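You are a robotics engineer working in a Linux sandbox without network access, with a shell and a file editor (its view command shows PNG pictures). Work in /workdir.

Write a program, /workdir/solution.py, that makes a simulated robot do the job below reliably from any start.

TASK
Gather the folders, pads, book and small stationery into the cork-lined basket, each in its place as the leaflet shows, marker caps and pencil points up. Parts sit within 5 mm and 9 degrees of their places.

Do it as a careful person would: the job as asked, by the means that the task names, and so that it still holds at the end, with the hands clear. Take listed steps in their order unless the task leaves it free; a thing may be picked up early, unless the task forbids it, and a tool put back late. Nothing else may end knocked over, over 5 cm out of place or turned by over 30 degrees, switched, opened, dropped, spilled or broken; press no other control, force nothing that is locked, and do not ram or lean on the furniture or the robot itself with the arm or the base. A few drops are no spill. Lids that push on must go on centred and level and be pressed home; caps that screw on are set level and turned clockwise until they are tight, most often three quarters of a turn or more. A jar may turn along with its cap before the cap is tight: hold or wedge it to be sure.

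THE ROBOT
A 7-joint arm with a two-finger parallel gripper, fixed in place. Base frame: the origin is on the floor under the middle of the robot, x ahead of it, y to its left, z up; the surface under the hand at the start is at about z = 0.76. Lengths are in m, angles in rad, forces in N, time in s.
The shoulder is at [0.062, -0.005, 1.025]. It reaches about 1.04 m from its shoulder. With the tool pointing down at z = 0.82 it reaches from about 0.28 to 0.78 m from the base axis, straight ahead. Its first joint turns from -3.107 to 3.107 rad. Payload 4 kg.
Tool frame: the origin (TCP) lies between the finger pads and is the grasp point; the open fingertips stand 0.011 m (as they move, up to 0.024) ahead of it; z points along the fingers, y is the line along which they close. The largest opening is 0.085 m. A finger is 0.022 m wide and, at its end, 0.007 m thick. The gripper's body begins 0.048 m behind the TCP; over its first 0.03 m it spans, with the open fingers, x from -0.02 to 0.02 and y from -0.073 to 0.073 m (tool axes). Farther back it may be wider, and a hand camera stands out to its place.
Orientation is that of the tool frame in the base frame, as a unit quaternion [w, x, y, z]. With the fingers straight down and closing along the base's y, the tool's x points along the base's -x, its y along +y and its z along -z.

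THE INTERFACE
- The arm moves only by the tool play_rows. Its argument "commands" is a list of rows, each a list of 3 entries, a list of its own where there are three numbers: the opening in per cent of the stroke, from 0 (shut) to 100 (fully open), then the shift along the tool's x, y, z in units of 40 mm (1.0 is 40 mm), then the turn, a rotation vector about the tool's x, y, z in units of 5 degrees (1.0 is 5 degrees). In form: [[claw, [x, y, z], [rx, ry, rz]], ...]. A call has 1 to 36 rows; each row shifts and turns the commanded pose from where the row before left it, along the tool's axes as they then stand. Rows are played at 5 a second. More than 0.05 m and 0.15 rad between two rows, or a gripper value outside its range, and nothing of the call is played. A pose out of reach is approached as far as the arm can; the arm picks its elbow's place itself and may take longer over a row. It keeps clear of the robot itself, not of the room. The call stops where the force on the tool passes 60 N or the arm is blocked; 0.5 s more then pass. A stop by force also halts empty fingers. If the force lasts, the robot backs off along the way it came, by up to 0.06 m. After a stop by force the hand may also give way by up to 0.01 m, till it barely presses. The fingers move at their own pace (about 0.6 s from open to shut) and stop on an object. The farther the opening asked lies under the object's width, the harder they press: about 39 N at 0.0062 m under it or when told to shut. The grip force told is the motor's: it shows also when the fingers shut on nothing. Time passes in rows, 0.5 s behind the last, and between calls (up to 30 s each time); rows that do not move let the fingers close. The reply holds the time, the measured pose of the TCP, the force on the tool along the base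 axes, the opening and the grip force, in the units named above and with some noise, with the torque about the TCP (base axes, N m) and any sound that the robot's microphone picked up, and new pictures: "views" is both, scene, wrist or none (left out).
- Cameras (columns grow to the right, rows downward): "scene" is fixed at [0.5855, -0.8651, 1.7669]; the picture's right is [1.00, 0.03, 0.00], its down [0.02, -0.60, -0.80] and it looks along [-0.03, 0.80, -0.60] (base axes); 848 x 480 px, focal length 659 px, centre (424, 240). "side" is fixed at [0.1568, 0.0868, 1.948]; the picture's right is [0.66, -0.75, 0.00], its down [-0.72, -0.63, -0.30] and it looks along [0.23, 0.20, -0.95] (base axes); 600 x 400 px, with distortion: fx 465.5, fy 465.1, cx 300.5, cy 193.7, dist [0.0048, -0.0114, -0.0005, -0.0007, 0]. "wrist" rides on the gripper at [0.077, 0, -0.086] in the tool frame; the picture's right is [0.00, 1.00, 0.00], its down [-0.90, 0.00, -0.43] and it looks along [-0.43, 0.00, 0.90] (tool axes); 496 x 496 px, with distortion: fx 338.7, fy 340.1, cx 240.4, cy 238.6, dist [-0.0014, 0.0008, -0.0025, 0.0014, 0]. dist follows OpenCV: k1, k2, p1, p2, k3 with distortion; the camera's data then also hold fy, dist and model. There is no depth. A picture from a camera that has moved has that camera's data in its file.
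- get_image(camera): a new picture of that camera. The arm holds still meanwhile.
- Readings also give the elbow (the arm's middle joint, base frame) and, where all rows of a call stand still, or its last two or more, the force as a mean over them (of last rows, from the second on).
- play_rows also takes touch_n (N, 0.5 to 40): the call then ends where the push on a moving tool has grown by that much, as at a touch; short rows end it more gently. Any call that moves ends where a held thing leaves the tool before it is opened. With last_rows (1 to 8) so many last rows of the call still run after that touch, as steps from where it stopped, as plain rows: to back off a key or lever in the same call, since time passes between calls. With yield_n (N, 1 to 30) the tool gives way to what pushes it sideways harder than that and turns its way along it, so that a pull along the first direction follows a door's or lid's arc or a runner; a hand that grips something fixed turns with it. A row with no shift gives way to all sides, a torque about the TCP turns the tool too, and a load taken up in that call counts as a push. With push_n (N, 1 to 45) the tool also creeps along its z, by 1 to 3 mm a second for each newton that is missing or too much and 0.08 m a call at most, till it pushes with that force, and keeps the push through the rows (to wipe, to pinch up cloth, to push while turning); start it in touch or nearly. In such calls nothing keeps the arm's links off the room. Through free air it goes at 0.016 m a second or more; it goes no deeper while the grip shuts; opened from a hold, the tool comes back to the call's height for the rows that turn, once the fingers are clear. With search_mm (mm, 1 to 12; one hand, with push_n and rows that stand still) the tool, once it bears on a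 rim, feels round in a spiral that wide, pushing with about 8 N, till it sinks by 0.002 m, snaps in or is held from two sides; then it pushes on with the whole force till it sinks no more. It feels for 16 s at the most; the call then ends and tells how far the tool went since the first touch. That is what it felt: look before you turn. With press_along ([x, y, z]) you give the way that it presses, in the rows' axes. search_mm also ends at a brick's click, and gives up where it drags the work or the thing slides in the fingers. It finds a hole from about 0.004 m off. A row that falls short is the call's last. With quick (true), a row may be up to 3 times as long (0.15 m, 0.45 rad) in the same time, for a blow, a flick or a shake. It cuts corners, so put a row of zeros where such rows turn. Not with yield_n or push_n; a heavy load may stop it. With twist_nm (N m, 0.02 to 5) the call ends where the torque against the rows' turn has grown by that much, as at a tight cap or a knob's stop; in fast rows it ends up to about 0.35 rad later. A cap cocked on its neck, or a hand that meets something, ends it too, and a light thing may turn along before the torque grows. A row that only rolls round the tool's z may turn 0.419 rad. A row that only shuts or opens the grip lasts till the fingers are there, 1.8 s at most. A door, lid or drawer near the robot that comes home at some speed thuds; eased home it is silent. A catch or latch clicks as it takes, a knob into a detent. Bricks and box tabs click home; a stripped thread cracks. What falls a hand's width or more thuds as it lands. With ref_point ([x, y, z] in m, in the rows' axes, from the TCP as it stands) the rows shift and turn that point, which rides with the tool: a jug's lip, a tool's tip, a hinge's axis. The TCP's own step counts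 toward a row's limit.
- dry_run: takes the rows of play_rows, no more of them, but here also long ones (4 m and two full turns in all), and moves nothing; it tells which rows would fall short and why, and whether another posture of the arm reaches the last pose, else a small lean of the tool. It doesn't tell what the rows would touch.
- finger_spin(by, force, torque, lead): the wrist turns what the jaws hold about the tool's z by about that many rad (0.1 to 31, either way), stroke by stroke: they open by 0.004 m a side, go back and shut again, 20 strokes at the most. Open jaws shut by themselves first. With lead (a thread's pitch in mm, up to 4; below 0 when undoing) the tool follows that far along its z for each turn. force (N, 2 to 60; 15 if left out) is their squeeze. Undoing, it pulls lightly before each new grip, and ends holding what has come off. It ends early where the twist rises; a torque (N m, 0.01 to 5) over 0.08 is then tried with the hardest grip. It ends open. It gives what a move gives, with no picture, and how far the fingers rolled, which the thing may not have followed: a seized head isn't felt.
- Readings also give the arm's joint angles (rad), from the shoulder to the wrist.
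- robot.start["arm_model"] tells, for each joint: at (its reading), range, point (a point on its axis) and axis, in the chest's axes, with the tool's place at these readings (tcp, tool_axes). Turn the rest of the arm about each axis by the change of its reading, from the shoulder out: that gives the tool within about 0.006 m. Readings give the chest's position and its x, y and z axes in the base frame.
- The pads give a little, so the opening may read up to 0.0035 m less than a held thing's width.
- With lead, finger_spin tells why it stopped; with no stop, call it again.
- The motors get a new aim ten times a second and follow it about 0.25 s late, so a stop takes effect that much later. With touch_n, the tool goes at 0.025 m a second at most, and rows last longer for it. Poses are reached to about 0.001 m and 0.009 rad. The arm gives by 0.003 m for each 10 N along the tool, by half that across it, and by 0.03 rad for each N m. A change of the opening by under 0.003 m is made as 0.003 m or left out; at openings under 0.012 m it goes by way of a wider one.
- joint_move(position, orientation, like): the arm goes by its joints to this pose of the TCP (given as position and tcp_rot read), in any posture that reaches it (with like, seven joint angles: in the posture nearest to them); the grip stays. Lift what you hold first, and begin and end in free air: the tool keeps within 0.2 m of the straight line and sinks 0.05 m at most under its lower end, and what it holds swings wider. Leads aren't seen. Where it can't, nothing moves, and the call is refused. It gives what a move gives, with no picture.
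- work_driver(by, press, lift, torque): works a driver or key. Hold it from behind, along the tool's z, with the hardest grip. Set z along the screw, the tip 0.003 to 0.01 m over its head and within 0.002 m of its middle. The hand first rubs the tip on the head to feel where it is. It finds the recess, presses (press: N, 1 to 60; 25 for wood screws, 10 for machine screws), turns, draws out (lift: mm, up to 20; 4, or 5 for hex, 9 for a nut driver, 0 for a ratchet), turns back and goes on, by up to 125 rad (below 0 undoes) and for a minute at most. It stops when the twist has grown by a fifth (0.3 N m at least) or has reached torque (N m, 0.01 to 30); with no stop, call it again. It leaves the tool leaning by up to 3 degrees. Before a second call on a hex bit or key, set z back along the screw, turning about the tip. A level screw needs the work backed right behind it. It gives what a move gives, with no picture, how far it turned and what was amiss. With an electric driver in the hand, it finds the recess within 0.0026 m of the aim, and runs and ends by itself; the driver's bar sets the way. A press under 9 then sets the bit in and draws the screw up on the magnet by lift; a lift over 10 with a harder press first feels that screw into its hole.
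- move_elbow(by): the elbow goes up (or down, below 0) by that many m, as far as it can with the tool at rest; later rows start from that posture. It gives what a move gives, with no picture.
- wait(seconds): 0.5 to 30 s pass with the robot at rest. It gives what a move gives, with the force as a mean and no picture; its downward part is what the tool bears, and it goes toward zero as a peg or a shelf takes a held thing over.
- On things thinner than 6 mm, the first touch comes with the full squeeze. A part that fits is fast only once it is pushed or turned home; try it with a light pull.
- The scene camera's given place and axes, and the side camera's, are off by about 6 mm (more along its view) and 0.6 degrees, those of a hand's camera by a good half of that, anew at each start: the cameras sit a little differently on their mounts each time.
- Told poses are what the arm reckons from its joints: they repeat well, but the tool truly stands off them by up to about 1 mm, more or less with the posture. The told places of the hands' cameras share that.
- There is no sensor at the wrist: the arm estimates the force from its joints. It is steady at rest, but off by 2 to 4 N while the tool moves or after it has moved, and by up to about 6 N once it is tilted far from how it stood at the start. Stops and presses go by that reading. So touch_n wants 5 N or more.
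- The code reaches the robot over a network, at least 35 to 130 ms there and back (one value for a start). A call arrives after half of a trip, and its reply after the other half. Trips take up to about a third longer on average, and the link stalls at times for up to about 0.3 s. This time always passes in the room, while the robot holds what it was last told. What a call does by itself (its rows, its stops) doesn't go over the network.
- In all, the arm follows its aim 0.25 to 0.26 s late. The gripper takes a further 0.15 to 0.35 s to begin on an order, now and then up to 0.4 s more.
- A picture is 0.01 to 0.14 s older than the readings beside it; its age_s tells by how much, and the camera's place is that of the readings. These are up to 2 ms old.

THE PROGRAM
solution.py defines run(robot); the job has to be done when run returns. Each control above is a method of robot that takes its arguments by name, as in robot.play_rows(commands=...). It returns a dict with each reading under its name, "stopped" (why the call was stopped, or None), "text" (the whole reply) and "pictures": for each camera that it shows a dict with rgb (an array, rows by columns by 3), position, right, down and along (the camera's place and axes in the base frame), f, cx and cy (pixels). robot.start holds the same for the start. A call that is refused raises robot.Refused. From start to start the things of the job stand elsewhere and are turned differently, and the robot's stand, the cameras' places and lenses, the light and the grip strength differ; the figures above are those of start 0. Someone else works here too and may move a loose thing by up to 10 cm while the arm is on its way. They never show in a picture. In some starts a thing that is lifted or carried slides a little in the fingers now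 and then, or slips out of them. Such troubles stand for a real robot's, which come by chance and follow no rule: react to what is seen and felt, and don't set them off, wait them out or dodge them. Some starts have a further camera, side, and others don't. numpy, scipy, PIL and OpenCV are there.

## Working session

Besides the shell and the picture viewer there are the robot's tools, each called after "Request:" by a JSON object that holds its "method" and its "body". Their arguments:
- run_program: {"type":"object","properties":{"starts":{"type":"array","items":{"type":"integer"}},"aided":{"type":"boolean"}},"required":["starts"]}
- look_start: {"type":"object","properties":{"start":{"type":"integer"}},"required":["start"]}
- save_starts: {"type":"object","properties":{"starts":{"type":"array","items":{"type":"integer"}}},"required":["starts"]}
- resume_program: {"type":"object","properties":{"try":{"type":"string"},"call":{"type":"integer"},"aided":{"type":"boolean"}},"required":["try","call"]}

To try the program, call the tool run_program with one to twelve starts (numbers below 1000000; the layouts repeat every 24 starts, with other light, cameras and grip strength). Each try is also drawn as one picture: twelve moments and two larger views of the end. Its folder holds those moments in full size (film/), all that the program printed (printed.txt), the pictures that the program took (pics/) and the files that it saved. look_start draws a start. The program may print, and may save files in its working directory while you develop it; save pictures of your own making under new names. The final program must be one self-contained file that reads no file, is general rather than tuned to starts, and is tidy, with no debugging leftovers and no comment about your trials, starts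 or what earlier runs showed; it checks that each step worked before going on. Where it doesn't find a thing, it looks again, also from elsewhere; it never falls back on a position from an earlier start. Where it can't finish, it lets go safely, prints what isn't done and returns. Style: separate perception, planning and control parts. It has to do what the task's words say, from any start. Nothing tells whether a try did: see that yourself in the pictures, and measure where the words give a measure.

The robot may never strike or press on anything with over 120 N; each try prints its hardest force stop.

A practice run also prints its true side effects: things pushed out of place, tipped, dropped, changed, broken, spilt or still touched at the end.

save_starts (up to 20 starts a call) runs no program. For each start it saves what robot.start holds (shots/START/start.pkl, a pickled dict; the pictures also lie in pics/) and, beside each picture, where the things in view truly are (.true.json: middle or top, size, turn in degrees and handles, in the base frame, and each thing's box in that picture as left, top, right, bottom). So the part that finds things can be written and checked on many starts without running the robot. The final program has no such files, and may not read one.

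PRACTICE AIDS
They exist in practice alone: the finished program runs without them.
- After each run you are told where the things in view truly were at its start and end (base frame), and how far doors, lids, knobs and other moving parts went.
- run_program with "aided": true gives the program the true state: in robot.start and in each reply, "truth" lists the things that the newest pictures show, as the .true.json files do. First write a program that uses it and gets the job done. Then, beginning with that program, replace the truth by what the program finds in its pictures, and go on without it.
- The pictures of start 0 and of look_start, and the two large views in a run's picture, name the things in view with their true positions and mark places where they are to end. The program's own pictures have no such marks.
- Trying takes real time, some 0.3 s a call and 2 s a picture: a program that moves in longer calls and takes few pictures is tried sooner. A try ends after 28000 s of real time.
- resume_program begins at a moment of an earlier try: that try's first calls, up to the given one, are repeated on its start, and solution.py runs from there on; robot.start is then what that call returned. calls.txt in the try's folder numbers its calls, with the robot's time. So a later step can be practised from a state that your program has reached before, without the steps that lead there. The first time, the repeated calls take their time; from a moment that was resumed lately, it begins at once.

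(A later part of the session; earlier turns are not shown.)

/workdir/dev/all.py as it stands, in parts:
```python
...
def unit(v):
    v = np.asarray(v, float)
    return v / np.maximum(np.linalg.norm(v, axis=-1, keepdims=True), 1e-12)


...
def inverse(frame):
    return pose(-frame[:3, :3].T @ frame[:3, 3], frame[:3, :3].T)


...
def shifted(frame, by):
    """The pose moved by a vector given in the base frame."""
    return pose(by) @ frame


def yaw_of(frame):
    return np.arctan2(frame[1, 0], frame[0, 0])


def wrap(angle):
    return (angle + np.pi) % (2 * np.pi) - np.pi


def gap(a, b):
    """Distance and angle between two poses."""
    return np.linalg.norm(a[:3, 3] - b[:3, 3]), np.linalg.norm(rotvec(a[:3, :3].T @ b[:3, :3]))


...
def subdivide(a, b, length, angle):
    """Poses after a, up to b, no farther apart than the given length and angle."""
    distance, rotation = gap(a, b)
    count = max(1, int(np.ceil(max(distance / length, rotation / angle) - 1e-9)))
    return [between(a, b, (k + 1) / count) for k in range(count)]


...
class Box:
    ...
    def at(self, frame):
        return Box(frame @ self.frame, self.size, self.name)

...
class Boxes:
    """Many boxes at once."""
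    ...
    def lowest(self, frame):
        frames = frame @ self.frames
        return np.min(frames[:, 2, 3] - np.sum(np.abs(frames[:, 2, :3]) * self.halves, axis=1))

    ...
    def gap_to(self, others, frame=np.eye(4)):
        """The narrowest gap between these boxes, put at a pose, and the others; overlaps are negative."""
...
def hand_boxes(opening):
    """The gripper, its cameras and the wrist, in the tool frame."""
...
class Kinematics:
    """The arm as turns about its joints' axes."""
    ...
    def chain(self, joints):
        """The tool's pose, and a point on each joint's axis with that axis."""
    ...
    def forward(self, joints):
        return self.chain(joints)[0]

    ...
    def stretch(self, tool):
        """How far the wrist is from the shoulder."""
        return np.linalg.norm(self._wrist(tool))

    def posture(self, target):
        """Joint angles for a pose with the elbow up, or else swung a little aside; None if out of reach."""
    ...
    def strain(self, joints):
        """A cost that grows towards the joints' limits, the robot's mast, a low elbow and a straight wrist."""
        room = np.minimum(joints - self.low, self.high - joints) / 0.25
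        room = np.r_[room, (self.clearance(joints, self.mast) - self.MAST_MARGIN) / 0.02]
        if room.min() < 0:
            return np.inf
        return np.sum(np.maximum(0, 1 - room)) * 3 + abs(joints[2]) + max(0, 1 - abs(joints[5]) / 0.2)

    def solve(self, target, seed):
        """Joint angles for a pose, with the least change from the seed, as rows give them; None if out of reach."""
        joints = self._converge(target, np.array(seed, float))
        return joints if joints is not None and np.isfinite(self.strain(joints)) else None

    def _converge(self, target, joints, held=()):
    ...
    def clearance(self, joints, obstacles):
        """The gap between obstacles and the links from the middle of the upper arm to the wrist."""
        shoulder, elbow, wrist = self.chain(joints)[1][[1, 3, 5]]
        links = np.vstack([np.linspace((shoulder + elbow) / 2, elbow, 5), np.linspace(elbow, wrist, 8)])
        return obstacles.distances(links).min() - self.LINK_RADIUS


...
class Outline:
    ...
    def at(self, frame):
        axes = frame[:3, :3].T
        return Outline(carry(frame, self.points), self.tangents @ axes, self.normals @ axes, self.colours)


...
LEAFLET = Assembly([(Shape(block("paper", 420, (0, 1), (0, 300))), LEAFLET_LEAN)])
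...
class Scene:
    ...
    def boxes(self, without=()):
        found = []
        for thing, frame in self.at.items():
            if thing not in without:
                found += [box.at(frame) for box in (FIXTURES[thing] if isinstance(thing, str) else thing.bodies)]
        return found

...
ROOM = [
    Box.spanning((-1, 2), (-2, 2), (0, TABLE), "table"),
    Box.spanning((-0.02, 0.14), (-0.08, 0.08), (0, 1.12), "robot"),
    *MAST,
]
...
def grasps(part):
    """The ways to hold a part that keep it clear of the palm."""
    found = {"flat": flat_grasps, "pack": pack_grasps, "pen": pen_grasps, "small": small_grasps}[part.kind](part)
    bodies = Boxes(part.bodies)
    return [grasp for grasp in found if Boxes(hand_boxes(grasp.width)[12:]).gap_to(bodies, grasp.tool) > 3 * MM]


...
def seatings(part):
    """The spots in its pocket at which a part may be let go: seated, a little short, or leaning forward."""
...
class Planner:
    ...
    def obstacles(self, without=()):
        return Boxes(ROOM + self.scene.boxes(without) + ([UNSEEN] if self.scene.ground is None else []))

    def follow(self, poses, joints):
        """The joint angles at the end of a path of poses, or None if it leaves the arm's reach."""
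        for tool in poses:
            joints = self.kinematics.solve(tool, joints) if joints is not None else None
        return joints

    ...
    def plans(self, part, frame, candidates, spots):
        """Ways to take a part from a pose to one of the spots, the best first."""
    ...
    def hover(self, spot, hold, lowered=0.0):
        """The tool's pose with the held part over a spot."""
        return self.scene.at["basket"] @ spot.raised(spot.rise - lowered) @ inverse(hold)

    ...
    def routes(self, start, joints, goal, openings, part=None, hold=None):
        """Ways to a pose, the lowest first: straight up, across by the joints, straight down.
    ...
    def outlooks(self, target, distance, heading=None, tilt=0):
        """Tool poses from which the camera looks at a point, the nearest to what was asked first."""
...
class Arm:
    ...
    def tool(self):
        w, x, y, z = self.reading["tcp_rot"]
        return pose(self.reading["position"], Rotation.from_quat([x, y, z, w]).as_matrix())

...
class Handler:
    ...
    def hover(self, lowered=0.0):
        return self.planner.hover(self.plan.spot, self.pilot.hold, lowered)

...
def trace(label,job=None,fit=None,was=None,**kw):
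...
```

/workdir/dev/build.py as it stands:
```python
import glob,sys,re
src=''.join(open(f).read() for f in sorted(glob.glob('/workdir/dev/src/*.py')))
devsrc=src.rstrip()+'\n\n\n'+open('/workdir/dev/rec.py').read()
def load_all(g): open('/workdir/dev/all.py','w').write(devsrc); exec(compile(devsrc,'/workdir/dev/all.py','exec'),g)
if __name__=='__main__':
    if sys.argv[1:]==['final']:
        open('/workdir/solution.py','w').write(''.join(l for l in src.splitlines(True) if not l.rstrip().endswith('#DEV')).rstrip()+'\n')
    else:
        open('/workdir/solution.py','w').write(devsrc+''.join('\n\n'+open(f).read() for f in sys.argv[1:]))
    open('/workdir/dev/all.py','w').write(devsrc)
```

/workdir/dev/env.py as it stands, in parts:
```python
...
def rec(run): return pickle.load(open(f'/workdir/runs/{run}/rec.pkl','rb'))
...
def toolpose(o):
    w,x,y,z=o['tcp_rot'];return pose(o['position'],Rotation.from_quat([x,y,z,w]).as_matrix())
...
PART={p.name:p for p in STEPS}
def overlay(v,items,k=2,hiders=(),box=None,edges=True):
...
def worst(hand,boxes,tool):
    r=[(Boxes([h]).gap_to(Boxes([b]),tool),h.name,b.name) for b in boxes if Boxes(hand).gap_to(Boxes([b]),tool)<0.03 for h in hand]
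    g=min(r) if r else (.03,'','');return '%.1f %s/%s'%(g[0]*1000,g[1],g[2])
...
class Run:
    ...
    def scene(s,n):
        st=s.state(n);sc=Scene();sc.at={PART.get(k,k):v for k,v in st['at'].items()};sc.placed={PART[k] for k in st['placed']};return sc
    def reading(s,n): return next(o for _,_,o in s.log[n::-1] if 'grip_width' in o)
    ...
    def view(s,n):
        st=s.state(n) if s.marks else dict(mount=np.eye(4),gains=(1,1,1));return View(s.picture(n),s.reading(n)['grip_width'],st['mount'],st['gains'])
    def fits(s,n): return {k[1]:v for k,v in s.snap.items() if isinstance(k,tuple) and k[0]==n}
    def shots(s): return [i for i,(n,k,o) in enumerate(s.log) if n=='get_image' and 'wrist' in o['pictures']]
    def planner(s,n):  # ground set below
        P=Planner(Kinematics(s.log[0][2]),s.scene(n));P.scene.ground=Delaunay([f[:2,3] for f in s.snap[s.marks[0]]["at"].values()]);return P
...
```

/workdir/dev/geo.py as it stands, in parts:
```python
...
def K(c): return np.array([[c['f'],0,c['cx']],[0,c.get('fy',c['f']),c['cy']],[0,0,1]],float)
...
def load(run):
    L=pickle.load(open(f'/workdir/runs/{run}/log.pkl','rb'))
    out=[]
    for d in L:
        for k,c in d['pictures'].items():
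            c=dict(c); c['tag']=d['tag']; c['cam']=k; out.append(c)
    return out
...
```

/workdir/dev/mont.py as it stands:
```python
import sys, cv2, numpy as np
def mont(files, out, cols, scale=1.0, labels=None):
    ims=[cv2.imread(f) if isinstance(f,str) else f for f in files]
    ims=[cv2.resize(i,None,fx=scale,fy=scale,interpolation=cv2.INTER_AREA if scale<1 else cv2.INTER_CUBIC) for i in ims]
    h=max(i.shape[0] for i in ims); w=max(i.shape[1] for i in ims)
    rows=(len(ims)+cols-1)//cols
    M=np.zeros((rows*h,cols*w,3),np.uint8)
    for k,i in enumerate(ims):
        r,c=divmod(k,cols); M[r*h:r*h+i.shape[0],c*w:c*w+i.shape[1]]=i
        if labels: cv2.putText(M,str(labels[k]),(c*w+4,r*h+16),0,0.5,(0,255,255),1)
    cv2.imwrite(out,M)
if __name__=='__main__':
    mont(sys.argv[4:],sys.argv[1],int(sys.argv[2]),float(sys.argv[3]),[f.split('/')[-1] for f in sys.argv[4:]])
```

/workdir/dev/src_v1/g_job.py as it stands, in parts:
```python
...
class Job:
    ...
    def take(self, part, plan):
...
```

```bash
cd /workdir/dev; cat > calls.py <<'E'
from env import *
R=Run(sys.argv[1]);K=Kinematics(R.log[0][2])
for n in range(int(sys.argv[2]),int(sys.argv[3])+1):
    name,k,o=R.log[n]
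    if 'refused' in o: print(n,name,'REFUSED',np.round(k.get('position'),3),np.round(k.get('like'),2));continue
    if 'joint angles' not in o: print(n,name);continue
    q=np.array(o['joint angles']);T=toolpose(o)
    print(n,name[:10],len(k.get('commands',[])),'p',np.round(T[:3,3],3),'z',np.round(T[:3,2],2),'q',np.round(q,2),'st %.2f'%K.stretch(T),'strain %.1f'%K.strain(q),'like' if 'like' in k else '',np.round(np.array(k['like'])-q,1) if 'like' in k and np.abs(wrap(np.array(k['like'])-q)).max()>.15 else '',(o['stopped'] or '')[:40])
E
python3 calls.py 015_start58 26 45; python3 calls.py 015_start55 176 197; python3 -c "
from env import *
R=Run('015_start55');print(R.log[0][2]['arm_model']['range']);print(R.log[191][2]['text'][:600])"
```

```text
26 joint_move 0 p [ 0.572 -0.343  1.155] z [ 0.37 -0.22 -0.9 ] q [-0.62  0.42 -0.02  1.08 -0.02  1.21  0.06] st 0.63 strain 0.0 like  
27 get_image
28 joint_move 0 p [ 0.606 -0.018  1.171] z [ 0.43 -0.08 -0.9 ] q [ 0.1   0.24  0.13  1.29  0.05  1.18 -0.05] st 0.60 strain 0.1 like  
29 joint_move 0 p [0.48  0.227 1.173] z [ 0.42  0.13 -0.9 ] q [ 0.77  0.07  0.22  1.48  0.11  1.15 -0.16] st 0.55 strain 1.3 like  
30 joint_move 0 p [0.279 0.344 1.155] z [ 0.27  0.33 -0.9 ] q [ 1.5  -0.11  0.39  1.7   0.15  1.12 -0.25] st 0.50 strain 0.9 like  
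31 get_image
32 joint_move 0 p [0.47  0.239 1.177] z [ 0.41  0.15 -0.9 ] q [ 0.9   0.06  0.33  1.48  0.09  1.17 -0.15] st 0.55 strain 1.7 like  
33 joint_move 0 p [0.601 0.023 1.181] z [ 0.43 -0.06 -0.9 ] q [ 0.25  0.23  0.2   1.27  0.05  1.21 -0.08] st 0.60 strain 0.2 like  
34 joint_move 0 p [ 0.603 -0.27   1.173] z [ 0.36 -0.23 -0.9 ] q [-0.37  0.39  0.11  1.05 -0.    1.26  0.01] st 0.64 strain 0.1 like  
35 joint_move 0 p [ 0.43  -0.555  1.155] z [ 0.26 -0.34 -0.9 ] q [-1.    0.56  0.01  0.84 -0.05  1.3   0.1 ] st 0.67 strain 0.0 like  
36 get_image
37 joint_move 0 p [ 0.209 -0.416  1.228] z [ 0.35 -0.32 -0.88] q [-1.56  0.03 -0.12  1.36 -0.32  1.37  0.52] st 0.57 strain 0.2 like  
38 joint_move 0 p [ 0.181 -0.254  1.155] z [ 0.25 -0.35 -0.9 ] q [-2.2  -0.47 -0.41  1.89 -0.52  1.4   0.86] st 0.44 strain 0.4 like  
39 get_image
40 joint_move 0 p [ 0.305 -0.265  1.216] z [ 0.42 -0.18 -0.89] q [-1.42 -0.17 -0.27  1.57 -0.36  1.38  0.61] st 0.52 strain inf like  
41 joint_move 0 p [ 0.493 -0.194  1.227] z [ 0.45  0.02 -0.89] q [-0.81  0.12 -0.25  1.27 -0.24  1.37  0.39] st 0.59 strain 0.3 like  
42 joint_move 0 p [0.657 0.045 1.196] z [ 0.4   0.15 -0.9 ] q [-0.07  0.41 -0.12  0.96 -0.1   1.36  0.17] st 0.66 strain 0.1 like  
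43 joint_move 0 p [0.633 0.422 1.134] z [ 0.36  0.24 -0.9 ] q [ 0.64  0.7  -0.01  0.64  0.04  1.35 -0.06] st 0.70 strain 0.0 like  
44 play_rows 5 p [0.673 0.452 1.088] z [ 0.35  0.24 -0.9 ] q [ 0.64  0.88 -0.01  0.45  0.03  1.37 -0.06] st 0.72 strain 0.0   
45 get_image
176 joint_move 0 p [0.319 0.25  0.904] z [-0.13  0.28 -0.95] q [ 0.37  0.3  -0.15  2.08 -0.39  0.77 -1.44] st 0.39 strain 0.2 like  
177 joint_move 0 p [0.405 0.249 0.883] z [ 0.11  0.48 -0.87] q [ 0.3   0.38 -0.    2.19 -1.03  0.52 -1.21] st 0.35 strain 0.0 like  
178 play_rows 2 p [0.405 0.249 0.883] z [ 0.12  0.49 -0.86] q [ 0.29  0.38 -0.02  2.2  -1.06  0.51 -1.18] st 0.35 strain 0.0   
179 get_image
180 play_rows 8 p [0.409 0.271 0.848] z [ 0.14  0.47 -0.87] q [ 0.31  0.48 -0.1   2.21 -1.25  0.36 -1.1 ] st 0.35 strain 0.1   
181 get_image
182 play_rows 4 p [0.408 0.273 0.848] z [ 0.15  0.46 -0.87] q [ 0.33  0.47 -0.1   2.21 -1.26  0.34 -1.11] st 0.35 strain 0.1   
183 play_rows 13 p [0.414 0.289 0.818] z [ 0.15  0.46 -0.87] q [ 0.29  0.58 -0.2   2.2  -1.5   0.26 -0.87] st 0.35 strain 0.2   
184 play_rows 2 p [0.414 0.289 0.818] z [ 0.15  0.46 -0.87] q [ 0.29  0.58 -0.2   2.2  -1.5   0.25 -0.87] st 0.35 strain 0.2   
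185 play_rows 10 p [0.414 0.289 0.863] z [ 0.15  0.46 -0.87] q [ 0.41  0.45 -0.04  2.17 -1.14  0.38 -1.28] st 0.36 strain 0.0   
186 play_rows 11 p [0.413 0.29  1.058] z [ 0.15  0.46 -0.88] q [ 0.64  0.11  0.22  1.83 -0.5   0.91 -2.05] st 0.46 strain 0.2   
187 joint_move 0 p [0.575 0.274 1.173] z [ 0.65  0.61 -0.45] q [-0.12  0.12 -0.42  1.9  -1.32  0.39 -1.42] st 0.44 strain 0.4 like  
188 joint_move REFUSED [0.624 0.07  1.166] [-0.97  0.13 -1.18  1.95 -2.08 -0.15 -0.84]
189 play_rows 13 p [0.624 0.071 1.166] z [ 0.87  0.12 -0.48] q [ 0.31  0.02  0.2   1.97 -0.3   0.08 -2.68] st 0.42 strain 1.2   
190 joint_move REFUSED [0.478 0.007 1.058] [-1.77  0.14 -1.88  2.   -2.86 -0.68 -0.25]
191 play_rows 12 p [0.611 0.042 1.149] z [ 0.84  0.05 -0.54] q [ 0.37  0.01  0.29  1.99  0.06  0.15 -3.08] st 0.42 strain inf   
192 joint_move REFUSED [0.633 0.062 1.197] [-0.99  0.08 -1.11  1.95 -0.25 -0.02  2.26]
193 play_rows 21 p [0.634 0.062 1.197] z [ 0.91  0.13 -0.39] q [ 0.31  0.01  0.24  1.98 -1.79  0.08 -2.52] st 0.42 strain 1.3   
194 joint_move REFUSED [0.645 0.014 1.232] [-1.2   0.1  -1.32  1.95 -0.89 -0.2   1.62]
195 play_rows 21 p [0.646 0.012 1.232] z [ 0.96  0.02 -0.29] q [ 0.29 -0.    0.27  1.98 -3.08  0.11 -2.48] st 0.42 strain inf   
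196 joint_move REFUSED [ 0.664 -0.022  1.264] [-0.45  0.05 -0.51  1.94 -0.63 -0.3   0.39]
197 play_rows 16 p [0.659 0.004 1.248] z [ 0.97  0.01 -0.22] q [ 0.31  0.02  0.31  1.97 -3.08  0.19 -2.89] st 0.42 strain inf   
[[-3.05433, 3.05433], [-2.19911, 2.19911], [-3.05433, 3.05433], [0.03491, 2.53073], [-3.05433, 3.05433], [-2.04204, 2.04204], [-3.05433, 3.05433]]
time: 468.3
position: [0.6113, 0.0417, 1.1489]
tcp_rot: [0.478, -0.086, 0.874, -0.016]
wrist_force: [-3.0, -1.1, -1.6]
moment: [0.22, -0.36, 0.37]
grip_width: 0.0643
grip_force: 28.7
joint angles: [0.37, 0.007, 0.293, 1.986, 0.063, 0.152, -3.081]
elbow: [0.066, -0.0042, 1.4461]
out of reach, approached as far as the arm can: row 3 (row 3: joint 7 at its end (1 is at the shoulder); short by 0.011 m and 0.035 rad)
joints allow a turn about the tool's z of: [0.0, -6.109]
chest position: [-0.0, -0.0, 1.0247]
chest axes: [[1.0, 0.0, 0.0], [0.0, 1.0, -0.0001], [0.0, 0.0001, 1.0]]
```

```bash
cd /workdir/dev; cat > refusals.py <<'E'
from env import *
rows=[];seen=set()
for d in sorted(glob.glob('/workdir/runs/0[01]*_start*')):
    if not os.path.exists(d+'/rec.pkl') or int(d.split('/')[-1][:3])<6: continue
    try: log=pickle.load(open(d+'/rec.pkl','rb'))
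    except Exception: continue
    q=None
    for n,(name,k,o) in enumerate(log):
        if name=='joint_move' and q is not None and 'like' in k:
            rows.append((d.split('/')[-1],n,q,np.array(k['like']),None if 'refused' in o else np.array(o['joint angles']),o.get('refused'),p,np.array(k['position'])))
        if 'joint angles' in o: q=np.array(o['joint angles']);p=np.array(o['position'])
pickle.dump(rows,open('jm.pkl','wb'))
print(len(rows))
last=None
for r in rows:
    if r[4] is None and (r[0]!='015_start55' or r[1]<200): print(r[0],r[1],np.round(r[2],2),np.round(r[3],2),r[5][:20],np.round(r[6],2),np.round(r[7],2))
ok=[r for r in rows if r[4] is not None]
print('ok with q6 sign change',sum(r[2][5]*r[4][5]<0 for r in ok),'q2',sum(r[2][1]*r[4][1]<0 for r in ok))
L=np.array([r[4] for r in ok]);print(L.min(0),L.max(0));print('q6 near0',np.sum(abs(L[:,5])<.2),'neg',np.sum(L[:,5]<0))
D=np.array([np.abs(r[4]-r[3]).max() for r in ok]);print('off like',np.percentile(D,[50,90,99,100]),(D>.3).sum())
E
python3 refusals.py
```

```text
9220
009_start1 34 [-0.18 -0.47 -0.    1.93 -0.01  1.25  0.03] [-0.83 -0.41  0.    1.91 -0.11  1.21  0.25] it found no way ther [ 0.31 -0.04  1.15] [ 0.27 -0.18  1.15]
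009_start4 34 [-0.18 -0.47  0.    1.92 -0.02  1.26  0.04] [-0.82 -0.4   0.    1.9  -0.11  1.21  0.25] it found no way ther [ 0.31 -0.04  1.16] [ 0.27 -0.18  1.16]
010_start1 319 [-0.04 -0.09 -0.05  2.18  1.42  0.41 -1.56] [-0.06 -0.11  0.    2.26  2.17  0.04 -2.2 ] it found no way ther [ 0.54 -0.12  1.13] [ 0.54 -0.04  1.11]
010_start1 320 [-0.04 -0.09 -0.05  2.18  1.42  0.41 -1.56] [-0.08 -0.11 -0.03  2.25  2.16  0.04 -2.19] it found no way ther [ 0.54 -0.12  1.13] [ 0.54 -0.04  1.11]
010_start1 321 [-0.04 -0.09 -0.05  2.18  1.42  0.41 -1.56] [-0.08 -0.13 -0.03  2.22  2.19 -0.01 -2.22] it found no way ther [ 0.54 -0.12  1.13] [ 0.54 -0.02  1.13]
010_start1 322 [-0.04 -0.09 -0.05  2.18  1.42  0.41 -1.56] [-0.08 -0.15 -0.03  2.2   2.2  -0.05 -2.23] it found no way ther [ 0.54 -0.12  1.13] [ 0.55 -0.01  1.15]
010_start7 159 [ 0.18 -0.04 -0.05  2.08 -1.02  0.47 -1.81] [ 0.05 -0.21  0.    2.4  -1.59 -0.04 -1.58] it found no way ther [0.5  0.23 1.11] [0.48 0.01 1.07]
010_start7 160 [ 0.18 -0.04 -0.05  2.08 -1.02  0.47 -1.81] [ 0.05 -0.21  0.    2.4  -1.59 -0.04 -1.58] it found no way ther [0.5  0.23 1.11] [0.48 0.01 1.07]
011_start11 194 [ 0.62  0.22  0.11  1.63 -0.36  1.09 -2.08] [0.18 0.05 0.   1.83 0.08 0.92 2.93] it found no way ther [0.41 0.31 1.06] [0.48 0.06 1.06]
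011_start11 854 [-0.01 -0.34  0.    2.14 -0.01  0.71  0.01] [-0.42 -0.17  0.    2.11 -0.45  0.93  0.94] it found no way ther [ 0.41 -0.    1.1 ] [ 0.39 -0.03  1.05]
011_start3 234 [ 0.8   0.15 -0.47  2.06 -2.11 -0.33 -1.19] [ 0.35  0.17 -0.36  2.03 -1.64  0.24 -1.1 ] it found no way ther [0.3  0.46 1.04] [0.45 0.42 1.09]
012_start34 201 [-0.58  0.2  -0.75  1.82 -1.66  0.26  2.1 ] [-1.1   0.15 -1.23  1.94 -2.32 -0.18  2.56] it found no way ther [0.67 0.15 1.22] [0.62 0.02 1.15]
012_start34 203 [ 0.    0.03 -0.01  1.96 -0.29  0.14  0.46] [-1.57  0.09 -1.65  2.05 -2.94 -0.6   2.95] it found no way ther [0.62 0.02 1.15] [0.48 0.01 1.03]
014_start26 329 [-0.45  0.62  0.04  1.47 -0.44  1.13 -1.25] [-0.26  0.81 -0.    1.61 -0.95  1.61  2.53] it found no way ther [ 0.56 -0.13  0.92] [0.48 0.15 0.97]
014_start31 534 [-1.02  0.47  0.04  1.92 -0.22  1.09 -0.38] [-1.05  0.8   0.02  1.84 -0.71  1.58  2.81] it found no way ther [ 0.26 -0.24  0.88] [ 0.36 -0.12  0.93]
014_start32 18 [ 1.34  0.48 -0.02  0.97  0.07  1.25 -0.13] [ 1.53  0.11  0.21  1.39  0.18  1.21 -0.29] it found no way ther [0.22 0.62 1.15] [0.23 0.46 1.19]
014_start35 533 [-0.   -0.33  0.    2.14  0.    0.71 -0.  ] [-0.42 -0.17  0.    2.11 -0.45  0.93  0.93] it found no way ther [ 0.41 -0.    1.1 ] [ 0.39 -0.03  1.05]
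015_start55 188 [-0.12  0.12 -0.42  1.9  -1.32  0.39 -1.42] [-0.97  0.13 -1.18  1.95 -2.08 -0.15 -0.84] it found no way ther [0.58 0.27 1.17] [0.62 0.07 1.17]
015_start55 190 [ 0.31  0.02  0.2   1.97 -0.3   0.08 -2.68] [-1.77  0.14 -1.88  2.   -2.86 -0.68 -0.25] it found no way ther [0.62 0.07 1.17] [0.48 0.01 1.06]
015_start55 192 [ 0.37  0.01  0.29  1.99  0.06  0.15 -3.08] [-0.99  0.08 -1.11  1.95 -0.25 -0.02  2.26] it found no way ther [0.61 0.04 1.15] [0.63 0.06 1.2 ]
015_start55 194 [ 0.31  0.01  0.24  1.98 -1.79  0.08 -2.52] [-1.2   0.1  -1.32  1.95 -0.89 -0.2   1.62] it found no way ther [0.63 0.06 1.2 ] [0.64 0.01 1.23]
015_start55 196 [ 0.29 -0.    0.27  1.98 -3.08  0.11 -2.48] [-0.45  0.05 -0.51  1.94 -0.63 -0.3   0.39] it found no way ther [0.65 0.01 1.23] [ 0.66 -0.02  1.26]
015_start55 198 [ 0.31  0.02  0.31  1.97 -3.08  0.19 -2.89] [-0.46  0.08 -0.52  1.89 -0.68 -0.41  0.14] it found no way ther [0.66 0.   1.25] [ 0.68 -0.05  1.31]
015_start56 18 [ 1.32  0.49 -0.04  0.96  0.08  1.26 -0.13] [ 1.53  0.11  0.2   1.38  0.19  1.22 -0.29] it found no way ther [0.22 0.62 1.16] [0.23 0.46 1.19]
015_start57 17 [ 1.38  0.56 -0.05  0.84  0.08  1.3  -0.12] [ 1.6   0.17  0.2   1.31  0.18  1.23 -0.27] it found no way ther [0.18 0.65 1.16] [0.19 0.5  1.2 ]
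015_start59 253 [ 0.62  0.24  0.1   1.61 -0.34  1.11 -2.08] [ 0.11  0.05 -0.07  1.83  0.08  0.92  2.92] it found no way ther [0.42 0.31 1.06] [0.48 0.06 1.06]
ok with q6 sign change 172 q2 1755
[-2.363 -0.761 -2.136  0.209 -2.449 -1.751 -2.95 ] [1.901 1.29  1.084 2.436 1.62  1.988 2.997]
q6 near0 113 neg 364
off like [0.024  0.077  0.2059 0.7134] 16
```

```bash
cd /workdir/dev; python3 - <<'E'
from env import *
R=Run('015_start58');P=R.planner(46);K=P.kinematics;o=R.reading(45);T=R.view(45).tool;q=np.array(o['joint angles'])
print(sorted(map(str,[k if isinstance(k,str) else '' for k in P.scene.at])))
ob=P.obstacles();h=Boxes(hand_boxes(.0853));print(h.gap_to(ob,T),K.clearance(q,ob),P.follow([T],q),h.lowest(T))
print(worst(hand_boxes(.0853),ROOM+P.scene.boxes(),T))
for k,f in P.scene.at.items():
    if isinstance(k,str): print(k,f[:3,3],np.degrees(yaw_of(f)))
goal=next(P.outlooks(P.scene.at['basket'][:3,3],.45));print(list(P.routes(T,q,goal,(.0853,.0853)))[:1])
v=[R.view(n) for n in (24,27,45)];f=R.fits(45)['leaflet'][0];print(f[:3,3],np.degrees(yaw_of(f)))
ims=[np.ascontiguousarray(overlay(R.view(n),[(LEAFLET,f)],1)) for n in (16,22,24,27,31,45) if n in R.shots()];print([n for n in R.shots() if n<46])
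mont(ims,'/workdir/dev/a.png',3,1.0)
E
```

```text
['', '', '', '', '', '', '', '', '', '', '', '', '', '', '', '', '', '', '', '', 'basket', 'pen rest', 'rack']
0.03 0.012100005719829741 [ 0.6397  0.8782 -0.0108  0.4551  0.0325  1.3679 -0.0561] 1.073036793206766
30.0 /
basket [0.4997 0.0196 0.8162] -90.06479671212459
rack [0.589 0.397 0.76 ] -5.8798350263208174
pen rest [ 0.4876 -0.2967  0.76  ] -14.633946313215594
[]Traceback (most recent call last):
  File "<stdin>", line 9, in <module>
  File "/workdir/dev/env.py", line 49, in view
    st=s.state(n) if s.marks else dict(mount=np.eye(4),gains=(1,1,1));return View(s.picture(n),s.reading(n)['grip_width'],st['mount'],st['gains'])
                                                                                  ~~~~~~~~~^^^
  File "/workdir/dev/env.py", line 47, in picture
    p=dict(s.log[n][2]['pictures'][cam]);p['rgb']=cv2.imdecode(p['rgb'],1);return p
           ~~~~~~~~~~~~~~~~~~~~~~~^^^^^
KeyError: 'wrist'
```

```bash
cd /workdir/dev; grep -n "joint_move" ../runs/015_start55/calls.txt | sed -n '/18[5-9]\|19[0-2]/p' | head -8; sed -n 185,190p ../runs/015_start55/calls.txt | cut -c1-150; cat build.py; python3 - <<'E'
from env import *
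R=Run('015_start55')
n=max(m for m in R.marks if m<187);P=R.planner(n+1);p=PART['battery pack'];o=R.reading(n);K=P.kinematics
for i,pl in enumerate(itertools.islice(P.plans(p,P.scene.at[p],grasps(p),seatings(p)),10)):
    h=P.hover(pl.spot,inverse(pl.grasp.tool));q=K.posture(h)
    print('%.1f g%.1f t%.1f s%.1f'%(pl.cost,pl.grasp.cost,pl.take.cost,pl.spot.cost),np.round(pl.grasp.tool[:3,2],2),np.round(pl.grasp.tool[:3,0],2),np.round(q,2))
E
```

```text
187:187 462.3 s joint_move
185 455.8 s play_rows
186 458.9 s play_rows
187 462.3 s joint_move
188 466.6 s play_rows
189 468.3 s play_rows
190 473.6 s play_rows
import glob,sys,re
src=''.join(open(f).read() for f in sorted(glob.glob('/workdir/dev/src/*.py')))
devsrc=src.rstrip()+'\n\n\n'+open('/workdir/dev/rec.py').read()
def load_all(g): open('/workdir/dev/all.py','w').write(devsrc); exec(compile(devsrc,'/workdir/dev/all.py','exec'),g)
if __name__=='__main__':
    if sys.argv[1:]==['final']:
        open('/workdir/solution.py','w').write(''.join(l for l in src.splitlines(True) if not l.rstrip().endswith('#DEV')).rstrip()+'\n')
    else:
        open('/workdir/solution.py','w').write(devsrc+''.join('\n\n'+open(f).read() for f in sys.argv[1:]))
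    open('/workdir/dev/all.py','w').write(devsrc)
1.8 g0.7 t0.1 s1.0 [ 0.    0.34 -0.94] [ 0.   -0.94 -0.34] [ 0.38  0.31  0.45  2.21 -0.46  0.33 -2.7 ]
2.6 g0.3 t0.2 s2.1 [ 0.    0.42 -0.91] [ 0.   -0.91 -0.42] [-0.35  0.32 -0.45  2.27  0.84  0.21  2.3 ]
3.8 g0.0 t0.1 s3.7 [ 0.    0.5  -0.87] [ 0.   -0.87 -0.5 ] [-0.35  0.31 -0.45  2.36 -1.39 -0.16 -1.76]
4.9 g1.0 t0.1 s3.8 [ 0.    0.26 -0.97] [ 0.   -0.97 -0.26] [-0.34  0.37 -0.45  2.09  0.39  0.48  2.75]
9.5 g1.3 t0.2 s8.0 [ 0.    0.42 -0.91] [0.   0.91 0.42] [-0.35  0.31 -0.45  2.35  1.57  0.16 -1.58]
10.3 g1.7 t0.1 s8.5 [ 0.    0.34 -0.94] [0.   0.94 0.34] [-0.35  0.31 -0.45  2.3   1.02  0.18 -1.02]
12.1 g2.0 t0.1 s10.1 [ 0.    0.26 -0.97] [0.   0.97 0.26] [-0.35  0.32 -0.45  2.29  0.91  0.2  -0.92]
```

```bash
cd /workdir/dev; python3 - <<'E'
from env import *
R=Run('015_start55')
n=max(m for m in R.marks if m<187);P=R.planner(n+1);p=PART['battery pack'];o=R.reading(185);K=P.kinematics
print([l for l in open(R.d+'/trace.txt') if 170<=int(l.split()[0])<=187])
pl=next(P.plans(p,P.scene.at[p],grasps(p),seatings(p)));hold=inverse(pl.grasp.tool)
h=P.hover(pl.spot,hold);q=K.posture(h);print(h[:3,3],h[:3,2],q)
for top,ps in itertools.islice(P.routes(toolpose(o),np.array(o['joint angles']),h,(.064,.064),p,hold),3): print(top[:3,3],np.round(ps,2))
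for z in np.arange(0,.22,.02): q=K.solve(shifted(h,Z*z),q);print('%.2f'%z,np.round(q,2))
E
```

```text
[' 174 inspect sup 0.81 n 216 part red notebook lean -0.0 5.0 -0.0\n', ' 174 ==== battery pack t=432 wall 425 cpu 20\n', ' 174 plan cost 3.8 final True short 0.0 lean 0.0\n', ' 179 track sup 0.46 n 86 d 0.9 1.1 -0.3 r -0.5 -0.0 -3.3\n', ' 181 near sup 0.41 n 106 d 0.0 0.8 0.2 r -0.2 -0.0 -0.2\n', ' 184 grip width 64.3 want 62.0\n']
[0.4803 0.0068 0.8853] [ 0.3428  0.0012 -0.9394] [ 0.3793  0.3118  0.45    2.2057 -0.4574  0.3324 -2.7022]
0.00 [ 0.38  0.31  0.45  2.21 -0.46  0.33 -2.7 ]
0.02 [ 0.45  0.27  0.52  2.18 -0.39  0.4  -2.77]
0.04 [ 0.5   0.23  0.58  2.15 -0.32  0.47 -2.84]
0.06 [ 0.55  0.19  0.62  2.11 -0.25  0.54 -2.9 ]
0.08 [ 0.58  0.15  0.65  2.07 -0.19  0.6  -2.96]Traceback (most recent call last):
  File "<stdin>", line 8, in <module>
    return _wrapfunc(a, 'round', decimals=decimals, out=out)
    return _wrapit(obj, method, *args, **kwds)
    result = getattr(arr, method)(*args, **kwds)
TypeError: unsupported operand type(s) for *: 'NoneType' and 'float'
```

```bash
cd /workdir/dev; for r in 012_start31 012_start34; do grep -A12 "==== battery" ../runs/$r/trace.txt | cut -c1-90 | grep -v "track\|near\|basket"; done; python3 calls.py 012_start34 198 214; python3 - <<'E'
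from env import *
rows=pickle.load(open('jm.pkl','rb'))
ok=[r for r in rows if r[4] is not None]
for r in ok:
    if np.abs(r[4]-r[3]).max()>.3: print(r[0],r[1],np.round(r[2],2),np.round(r[3],2),np.round(r[4],2))
E
```

```text
 188 ==== battery pack t=444 wall 436 cpu 25
 188 plan cost 3.8 final True short 0.0 lean 0.0
 195 TROUBLE why it is not where it was
 196 ==== battery pack t=461 wall 452 cpu 28
 202 rack sup 0.38 n 148 d 2.5 -0.1 0.0 r -0.0 0.0 -0.0
 202 battery pack sup 0.55 n 61 d 0.4 0.5 0.0 r 0.0 0.0 4.4
 202 plan cost 3.8 final True short 0.0 lean 0.0
 211 grip width 64.4 want 62.0
 222 insert aside 0.0 0.0 0.0 sunk 29.0 of 28.2 stopped False
 225 seated sup 0.57 n 99 part battery pack lean -0.4 -1.8 0.0
 225 ==== book t=522 wall 506 cpu 31
 225 plan cost 3.1 final True short 12.0 lean 0.5
 186 ==== battery pack t=468 wall 444 cpu 24
 186 plan cost 9.9 final True short 13.1 lean 4.0
 196 grip width 64.1 want 62.0
 201 REFUSED why it found no way there; nothing moved
 203 REFUSED why it found no way there; nothing moved
 209 insert aside 0.0 -0.0 0.0 sunk 15.3 of 15.1 stopped False
 212 seated sup 0.72 n 62 part battery pack lean 1.3 0.3 -0.0
 212 ==== book t=531 wall 493 cpu 26
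 212 plan cost 3.1 final True short 12.0 lean 0.5
198 play_rows 10 p [0.483 0.262 1.034] z [ 0.05  0.43 -0.9 ] q [ 0.34  0.32  0.05  1.61 -0.49  1.08  1.38] st 0.52 strain 0.0   
199 joint_move 0 p [0.592 0.285 1.155] z [ 0.47  0.72 -0.51] q [-0.14  0.27 -0.38  1.72 -1.09  0.66  1.77] st 0.48 strain 0.4 like  
200 joint_move 0 p [0.666 0.155 1.22 ] z [ 0.84  0.44 -0.32] q [-0.58  0.2  -0.75  1.82 -1.66  0.26  2.1 ] st 0.45 strain 0.7 like  
201 joint_move REFUSED [0.623 0.02  1.154] [-1.1   0.15 -1.23  1.94 -2.32 -0.18  2.56]
202 play_rows 10 p [0.622 0.021 1.154] z [ 0.85  0.05 -0.53] q [ 0.    0.03 -0.01  1.96 -0.29  0.14  0.46] st 0.42 strain 0.4   
203 joint_move REFUSED [0.476 0.008 1.033] [-1.57  0.09 -1.65  2.05 -2.94 -0.6   2.95]
204 play_rows 11 p [0.475 0.008 1.033] z [ 0.48  0.   -0.87] q [ 0.07 -0.04  0.05  2.08  0.02  0.6  -0.04] st 0.38 strain 0.8   
205 get_image
206 play_rows 9 p [0.477 0.008 0.88 ] z [ 0.49 -0.   -0.87] q [ 0.06  0.28  0.05  2.37  0.01 -0.03 -0.03] st 0.29 strain 2.7   
207 get_image
208 play_rows 4 p [0.477 0.008 0.88 ] z [ 0.49 -0.   -0.87] q [ 0.06  0.28  0.05  2.37  0.01 -0.03 -0.03] st 0.29 strain 2.7   
209 play_rows 19 p [0.477 0.008 0.853] z [ 0.49 -0.   -0.87] q [ 0.06  0.37  0.04  2.4   0.01 -0.14 -0.03] st 0.28 strain 2.5   
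210 play_rows 2 p [0.477 0.008 0.854] z [ 0.49 -0.   -0.87] q [ 0.06  0.37  0.04  2.4   0.01 -0.14 -0.03] st 0.28 strain 2.5   
211 play_rows 11 p [0.451 0.008 0.902] z [ 0.49 -0.   -0.87] q [ 0.1   0.17  0.08  2.41  0.    0.04 -0.03] st 0.28 strain 3.2   
212 get_image
213 play_rows 8 p [0.45  0.008 1.025] z [ 0.49 -0.   -0.87] q [ 0.15 -0.09  0.11  2.15  0.06  0.57 -0.08] st 0.36 strain 0.2   
214 joint_move 0 p [0.59  0.124 1.058] z [ 0.26  0.02 -0.97] q [ 0.28  0.38  0.04  1.38  0.04  1.13 -0.31] st 0.57 strain 0.0 like  
011_start11 112 [-0.36  0.03 -0.11  1.93 -0.3   1.08  0.57] [ 0.19  0.01  0.02  1.94  0.29  1.06 -0.52] [-0.11  0.02 -0.29  1.93  0.3   1.06 -0.52]
011_start11 113 [-0.11  0.02 -0.29  1.93  0.3   1.06 -0.52] [ 0.58  0.    0.    1.95  0.88  1.04 -1.6 ] [ 0.13  0.02 -0.46  1.94  0.89  1.05 -1.61]
011_start11 235 [-0.4  -0.   -0.13  2.03 -0.3   1.07  0.61] [ 0.22 -0.02  0.03  2.04  0.3   1.06 -0.55] [-0.18 -0.   -0.36  2.02  0.29  1.06 -0.53]
011_start11 401 [ 0.16 -0.    0.22  2.22 -0.02  0.77 -0.57] [-0.41 -0.02  0.    2.18 -0.25  1.02 -0.69] [-0.01 -0.03  0.39  2.19 -0.23  1.02 -0.7 ]
012_start24 374 [ 0.31  0.89 -0.    0.48  0.24  1.84  0.53] [ 0.41  0.81 -0.11  0.77 -0.11  1.15  0.57] [ 0.35  0.87 -0.03  0.56  0.12  1.63  0.55]
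012_start32 307 [-0.08  0.69 -0.04  1.55  1.1  -0.67 -0.34] [-0.12  0.63 -0.    1.88  1.46 -1.49 -0.63] [-0.08  0.67 -0.01  1.65  1.18 -0.9  -0.41]
014_start31 283 [-0.74 -0.05 -0.15  2.04  0.14  0.72 -0.03] [-1.51  0.02 -0.79  2.    0.09  0.72  0.03] [-0.79 -0.   -0.07  2.01  0.08  0.73  0.04]
014_start32 468 [ 0.94 -0.02  0.05  1.91  0.1   0.65 -0.17] [ 0.46  0.   -0.2   1.88 -0.1   0.67  0.19] [ 0.83 -0.01  0.17  1.9  -0.09  0.66  0.18]
014_start35 49 [-0.33  0.04  0.1   2.03 -0.07  0.63  0.12] [-0.1  -0.02  0.5   2.08 -0.01  0.62  0.1 ] [-0.42 -0.01  0.19  2.07 -0.03  0.63  0.11]
014_start35 590 [ 0.24 -0.05  0.11  2.11  0.33  1.09 -0.54] [-0.43  0.01 -0.03  2.06 -0.27  1.14  0.7 ] [ 0.   -0.    0.41  2.07 -0.27  1.14  0.7 ]
015_start52 559 [-1.1   0.48 -0.02  1.4   0.01  1.25  2.27] [-0.69  0.34 -0.    1.61  0.    1.19  1.27] [-0.8   0.39  0.02  1.54 -0.    1.21  1.62]
015_start53 172 [ 0.02 -0.06  0.34  2.    0.22  0.79 -0.1 ] [-0.39  0.02  0.14  1.92 -0.33  0.98  0.81] [-0.05  0.01  0.49  1.93 -0.33  0.98  0.82]
015_start56 591 [ 0.81 -0.02 -0.08  1.91  0.1   0.65 -0.16] [ 0.4   0.   -0.27  1.88 -0.1   0.67  0.19] [ 0.7  -0.    0.04  1.89 -0.11  0.68  0.2 ]
015_start56 691 [ 0.87 -0.03 -0.02  1.91  0.09  0.64 -0.16] [ 0.43  0.   -0.24  1.88 -0.11  0.67  0.19] [ 0.76 -0.01  0.09  1.9  -0.09  0.66  0.18]
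015_start57 631 [ 0.54  0.09 -0.44  1.99  0.97  0.7  -1.44] [ 1.06 -0.    0.    1.89  0.26  0.67 -0.43] [ 0.68  0.01 -0.39  1.87  0.27  0.68 -0.44]
015_start59 292 [-0.37 -0.01 -0.11  2.02 -0.3   1.08  0.6 ] [ 0.23 -0.02  0.04  2.03  0.3   1.06 -0.55] [-0.15 -0.01 -0.34  2.02  0.3   1.05 -0.54]
```

```bash
cd /workdir/dev; cat > t38.py <<'E'
from env import *
def swivel(K,q):
    s,e,w=K.chain(q)[1][[1,3,5]];a=unit(w-s);side=unit(np.cross(Z,a));up=np.cross(a,side);return np.arctan2((e-s)@side,(e-s)@up)
out=[]
for d in sorted(glob.glob('/workdir/runs/01[25]_start*')):
    R=Run(d.split('/')[-1]);K=Kinematics(R.log[0][2]);prev=None
    for n,(name,k,o) in enumerate(R.log):
        if 'joint angles' not in o: continue
        if name=='play_rows' and prev is not None:
            q0=np.array(prev['joint angles']);q1=np.array(o['joint angles']);s0=swivel(K,q0)
            if abs(s0)>.2 and len(k['commands'])>6:
                A,B=K.forward(q0),K.forward(q1);q=q0
                for T in subdivide(A,B,.02,.1):
                    q=K._converge(T,q) if q is not None else None
                if q is not None: out.append((d[-11:],n,len(k['commands']),gap(A,B)[0],s0,swivel(K,q),swivel(K,q1),np.abs(q1[[4,6]]).max()))
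        prev=o
print(len(out))
for r in out[::max(1,len(out)//30)]: print('%s %d rows %d d %.2f sw %.2f pred %.2f real %.2f  %.2f'%r)
E
python3 t38.py
```

```text
175
012_start24 31 rows 8 d 0.04 sw -0.26 pred -0.26 real -0.25  1.37
012_start24 56 rows 13 d 0.04 sw -0.36 pred -0.36 real -0.35  1.03
012_start25 305 rows 30 d 0.05 sw -0.40 pred -0.41 real -0.42  2.65
012_start26 51 rows 8 d 0.04 sw -0.36 pred -0.35 real -0.35  0.81
012_start28 273 rows 13 d 0.23 sw -0.28 pred -0.37 real -0.37  2.62
012_start28 299 rows 30 d 0.05 sw -0.40 pred -0.41 real -0.41  2.64
012_start29 299 rows 11 d 0.06 sw -0.41 pred -0.36 real -0.37  2.65
012_start29 324 rows 15 d 0.29 sw -0.42 pred -0.39 real -0.38  2.13
012_start31 224 rows 11 d 0.06 sw -0.30 pred -0.10 real -0.10  1.85
012_start31 302 rows 33 d 0.01 sw -0.39 pred -0.39 real -0.39  2.64
012_start31 343 rows 33 d 0.06 sw -0.37 pred -0.39 real -0.39  2.71
012_start31 391 rows 11 d 0.05 sw -0.36 pred -0.31 real -0.31  2.68
012_start32 33 rows 8 d 0.04 sw -0.28 pred -0.28 real -0.28  1.15
012_start32 56 rows 13 d 0.04 sw -0.29 pred -0.29 real -0.28  1.43
012_start34 258 rows 10 d 0.18 sw -0.33 pred -0.39 real -0.40  2.62
012_start34 309 rows 11 d 0.05 sw -0.36 pred -0.31 real -0.31  2.69
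015_start48 39 rows 11 d 0.20 sw -0.25 pred -0.33 real -0.34  0.93
015_start48 282 rows 12 d 0.20 sw -0.26 pred -0.37 real -0.36  1.50
015_start49 296 rows 13 d 0.23 sw -0.33 pred -0.40 real -0.41  2.59
015_start50 54 rows 11 d 0.20 sw -0.21 pred -0.27 real -0.27  0.74
015_start50 334 rows 13 d 0.23 sw -0.22 pred -0.36 real -0.37  1.51
015_start52 364 rows 30 d 0.05 sw -0.37 pred -0.38 real -0.39  2.69
015_start52 389 rows 11 d 0.06 sw -0.42 pred -0.38 real -0.39  2.59
015_start53 369 rows 13 d 0.23 sw -0.37 pred -0.32 real -0.33  2.27
015_start54 388 rows 11 d 0.20 sw -0.92 pred -0.91 real -0.92  2.06
015_start55 242 rows 8 d 0.01 sw -0.21 pred -0.22 real -0.22  3.06
015_start56 39 rows 10 d 0.05 sw -0.28 pred -0.30 real -0.29  1.09
015_start56 60 rows 12 d 0.22 sw -0.30 pred -0.35 real -0.33  0.93
015_start56 271 rows 25 d 0.04 sw 0.22 pred 0.16 real 0.16  2.19
015_start57 37 rows 13 d 0.03 sw -0.26 pred -0.27 real -0.26  1.24
015_start57 67 rows 10 d 0.05 sw -0.29 pred -0.30 real -0.29  1.17
015_start57 365 rows 8 d 0.12 sw -0.46 pred -0.49 real -0.49  2.37
015_start59 310 rows 10 d 0.17 sw -0.29 pred -0.37 real -0.37  2.73
015_start59 349 rows 33 d 0.06 sw -0.39 pred -0.40 real -0.40  2.72
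015_start59 376 rows 14 d 0.26 sw -0.30 pred -0.16 real -0.16  2.21
```

```bash
cd /workdir/dev; python3 - <<'E'
from env import *
R=Run('015_start55');K=Kinematics(R.log[0][2]);q0=np.array(R.log[187][2]['joint angles']);L1=np.array(R.log[188][1]['like']);L2=np.array(R.log[190][1]['like'])
def mv(q,like):
    T=K.forward(q);x,y,z,w=Rotation.from_matrix(T[:3,:3]).as_quat();d=dict(position=T[:3,3].round(5).tolist(),orientation=np.round([w,x,y,z],5).tolist())
    if like is not None: d['like']=np.round(like,3).tolist()
    return d
V=[('same',mv(L1,L1)),('final',mv(L2,L2))]+[('part%.2f'%s,mv(q0+s*(L1-q0),q0+s*(L1-q0))) for s in (.9,.75,.5,.25)]+[('beyond%.2f'%s,mv(L1+s*(L2-L1),L1+s*(L2-L1))) for s in (.3,.6)]+[('nolike1',mv(L1,None)),('nolike2',mv(L2,None)),('final like q0',mv(L2,q0))]
open('/workdir/solution.py','w').write('V=%r\nH=%r\n'%(V,mv(q0,q0))+'''
def run(robot):
    for n,k in V:
        try: o=robot.joint_move(**k)
        except robot.Refused as e: print(n,k.get('like'),'REFUSED',str(e)[:200]);continue
        print(n,k.get('like'),'->',o['joint angles'])
        try: o=robot.joint_move(**H);print('   back',o['joint angles'])
        except robot.Refused as e: print('   back refused')
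''')
E
```

```text
(no output)
```

Request:
{"method": "resume_program", "body": {"try": "015_start55", "call": 187, "aided": true}}

```text
start 55: the program ran to its end; ended at 508 s after 16 calls; force stops 0; side effects: tidy cells is still touched; picture: runs/016_start55/film.png
truly, at the start (base frame, m): manila folder middle [0.539, 0.407, 0.878], turned -14.0 degrees; payroll folder middle [0.549, 0.447, 0.878], turned -14.0 degrees; steno pad middle [0.606, 0.343, 0.872], turned -14.0 degrees; steno pad middle [0.44, 0.341, 0.872], turned -14.0 degrees; spiral notebook middle [0.596, 0.302, 0.862], turned -14.0 degrees; spiral notebook middle [0.45, 0.382, 0.862], turned -14.0 degrees; paperback book middle [0.566, 0.267, 0.852], turned -14.0 degrees; battery pack middle [0.421, 0.303, 0.82], turned -14.0 degrees; pencil middle [0.522, -0.272, 0.779], turned -90.0 degrees; pencil middle [0.522, -0.352, 0.779], turned -90.0 degrees; flip chart marker middle [0.522, -0.313, 0.783], turned -90.0 degrees; flip chart marker middle [0.522, -0.393, 0.783], turned -90.0 degrees; flip chart marker middle [0.522, -0.233, 0.783], turned -90.0 degrees; stapler middle [0.313, -0.112, 0.774], turned 122.0 degrees; stapler middle [0.313, 0.156, 0.774], turned -177.0 degrees; wall charger middle [0.386, -0.314, 0.79], turned 130.0 degrees
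truly, at the end (base frame, m): manila folder middle [0.602, 0.018, 0.88], turned -90.0 degrees; payroll folder middle [0.577, 0.018, 0.88], turned -90.0 degrees; steno pad middle [0.551, 0.097, 0.875], turned -90.0 degrees; steno pad middle [0.552, -0.061, 0.875], turned -90.0 degrees; spiral notebook middle [0.529, 0.097, 0.866], turned -90.0 degrees; spiral notebook middle [0.529, -0.063, 0.866], turned -90.0 degrees; paperback book middle [0.566, 0.267, 0.852], turned -14.0 degrees; battery pack middle [0.582, 0.284, 1.183], turned -40.0 degrees; pencil middle [0.522, -0.272, 0.779], turned -90.0 degrees; pencil middle [0.522, -0.352, 0.779], turned -90.0 degrees; flip chart marker middle [0.522, -0.313, 0.783], turned -90.0 degrees; flip chart marker middle [0.522, -0.393, 0.783], turned -90.0 degrees; flip chart marker middle [0.522, -0.233, 0.783], turned -90.0 degrees; stapler middle [0.313, -0.112, 0.774], turned 122.0 degrees; stapler middle [0.313, 0.156, 0.774], turned -177.0 degrees; wall charger middle [0.386, -0.314, 0.79], turned 130.0 degrees
same [-0.97, 0.131, -1.182, 1.945, -2.081, -0.147, -0.844] REFUSED it found no way there; nothing moved
final [-1.768, 0.141, -1.882, 1.999, -2.862, -0.675, -0.253] REFUSED it found no way there; nothing moved
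part0.90 [-0.885, 0.129, -1.106, 1.94, -2.005, -0.093, -0.902] REFUSED it found no way there; nothing moved
part0.75 [-0.757, 0.127, -0.992, 1.933, -1.89, -0.012, -0.988] REFUSED it found no way there; nothing moved
part0.50 [-0.544, 0.123, -0.802, 1.92, -1.7, 0.122, -1.132] -> [-0.517, 0.119, -0.766, 1.92, -1.676, 0.134, -1.159]
   back [-0.11, 0.112, -0.414, 1.897, -1.318, 0.387, -1.426]
part0.25 [-0.332, 0.119, -0.612, 1.908, -1.509, 0.257, -1.275] -> [-0.34, 0.12, -0.621, 1.906, -1.491, 0.257, -1.299]
   back [-0.12, 0.115, -0.426, 1.901, -1.339, 0.387, -1.401]
beyond0.30 [-1.209, 0.134, -1.392, 1.961, -2.315, -0.306, -0.667] REFUSED it found no way there; nothing moved
beyond0.60 [-1.448, 0.137, -1.602, 1.978, -2.55, -0.464, -0.49] REFUSED it found no way there; nothing moved
nolike1 None -> [0.679, 0.014, 0.578, 1.988, -0.401, 0.079, -2.588]
   back [-0.028, 0.106, -0.321, 1.899, -1.337, 0.401, -1.407]
nolike2 None -> [1.902, 0.222, 2.162, 2.051, -0.452, 0.74, -2.649]
   back [-0.106, 0.115, -0.403, 1.897, -1.335, 0.398, -1.401]
final like q0 [-0.119, 0.115, -0.422, 1.895, -1.319, 0.391, -1.419] -> [-0.876, -0.068, -0.827, 2.002, -0.112, 0.667, -3.033]
   back [-0.131, 0.115, -0.435, 1.895, -1.318, 0.387, -1.426]
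```

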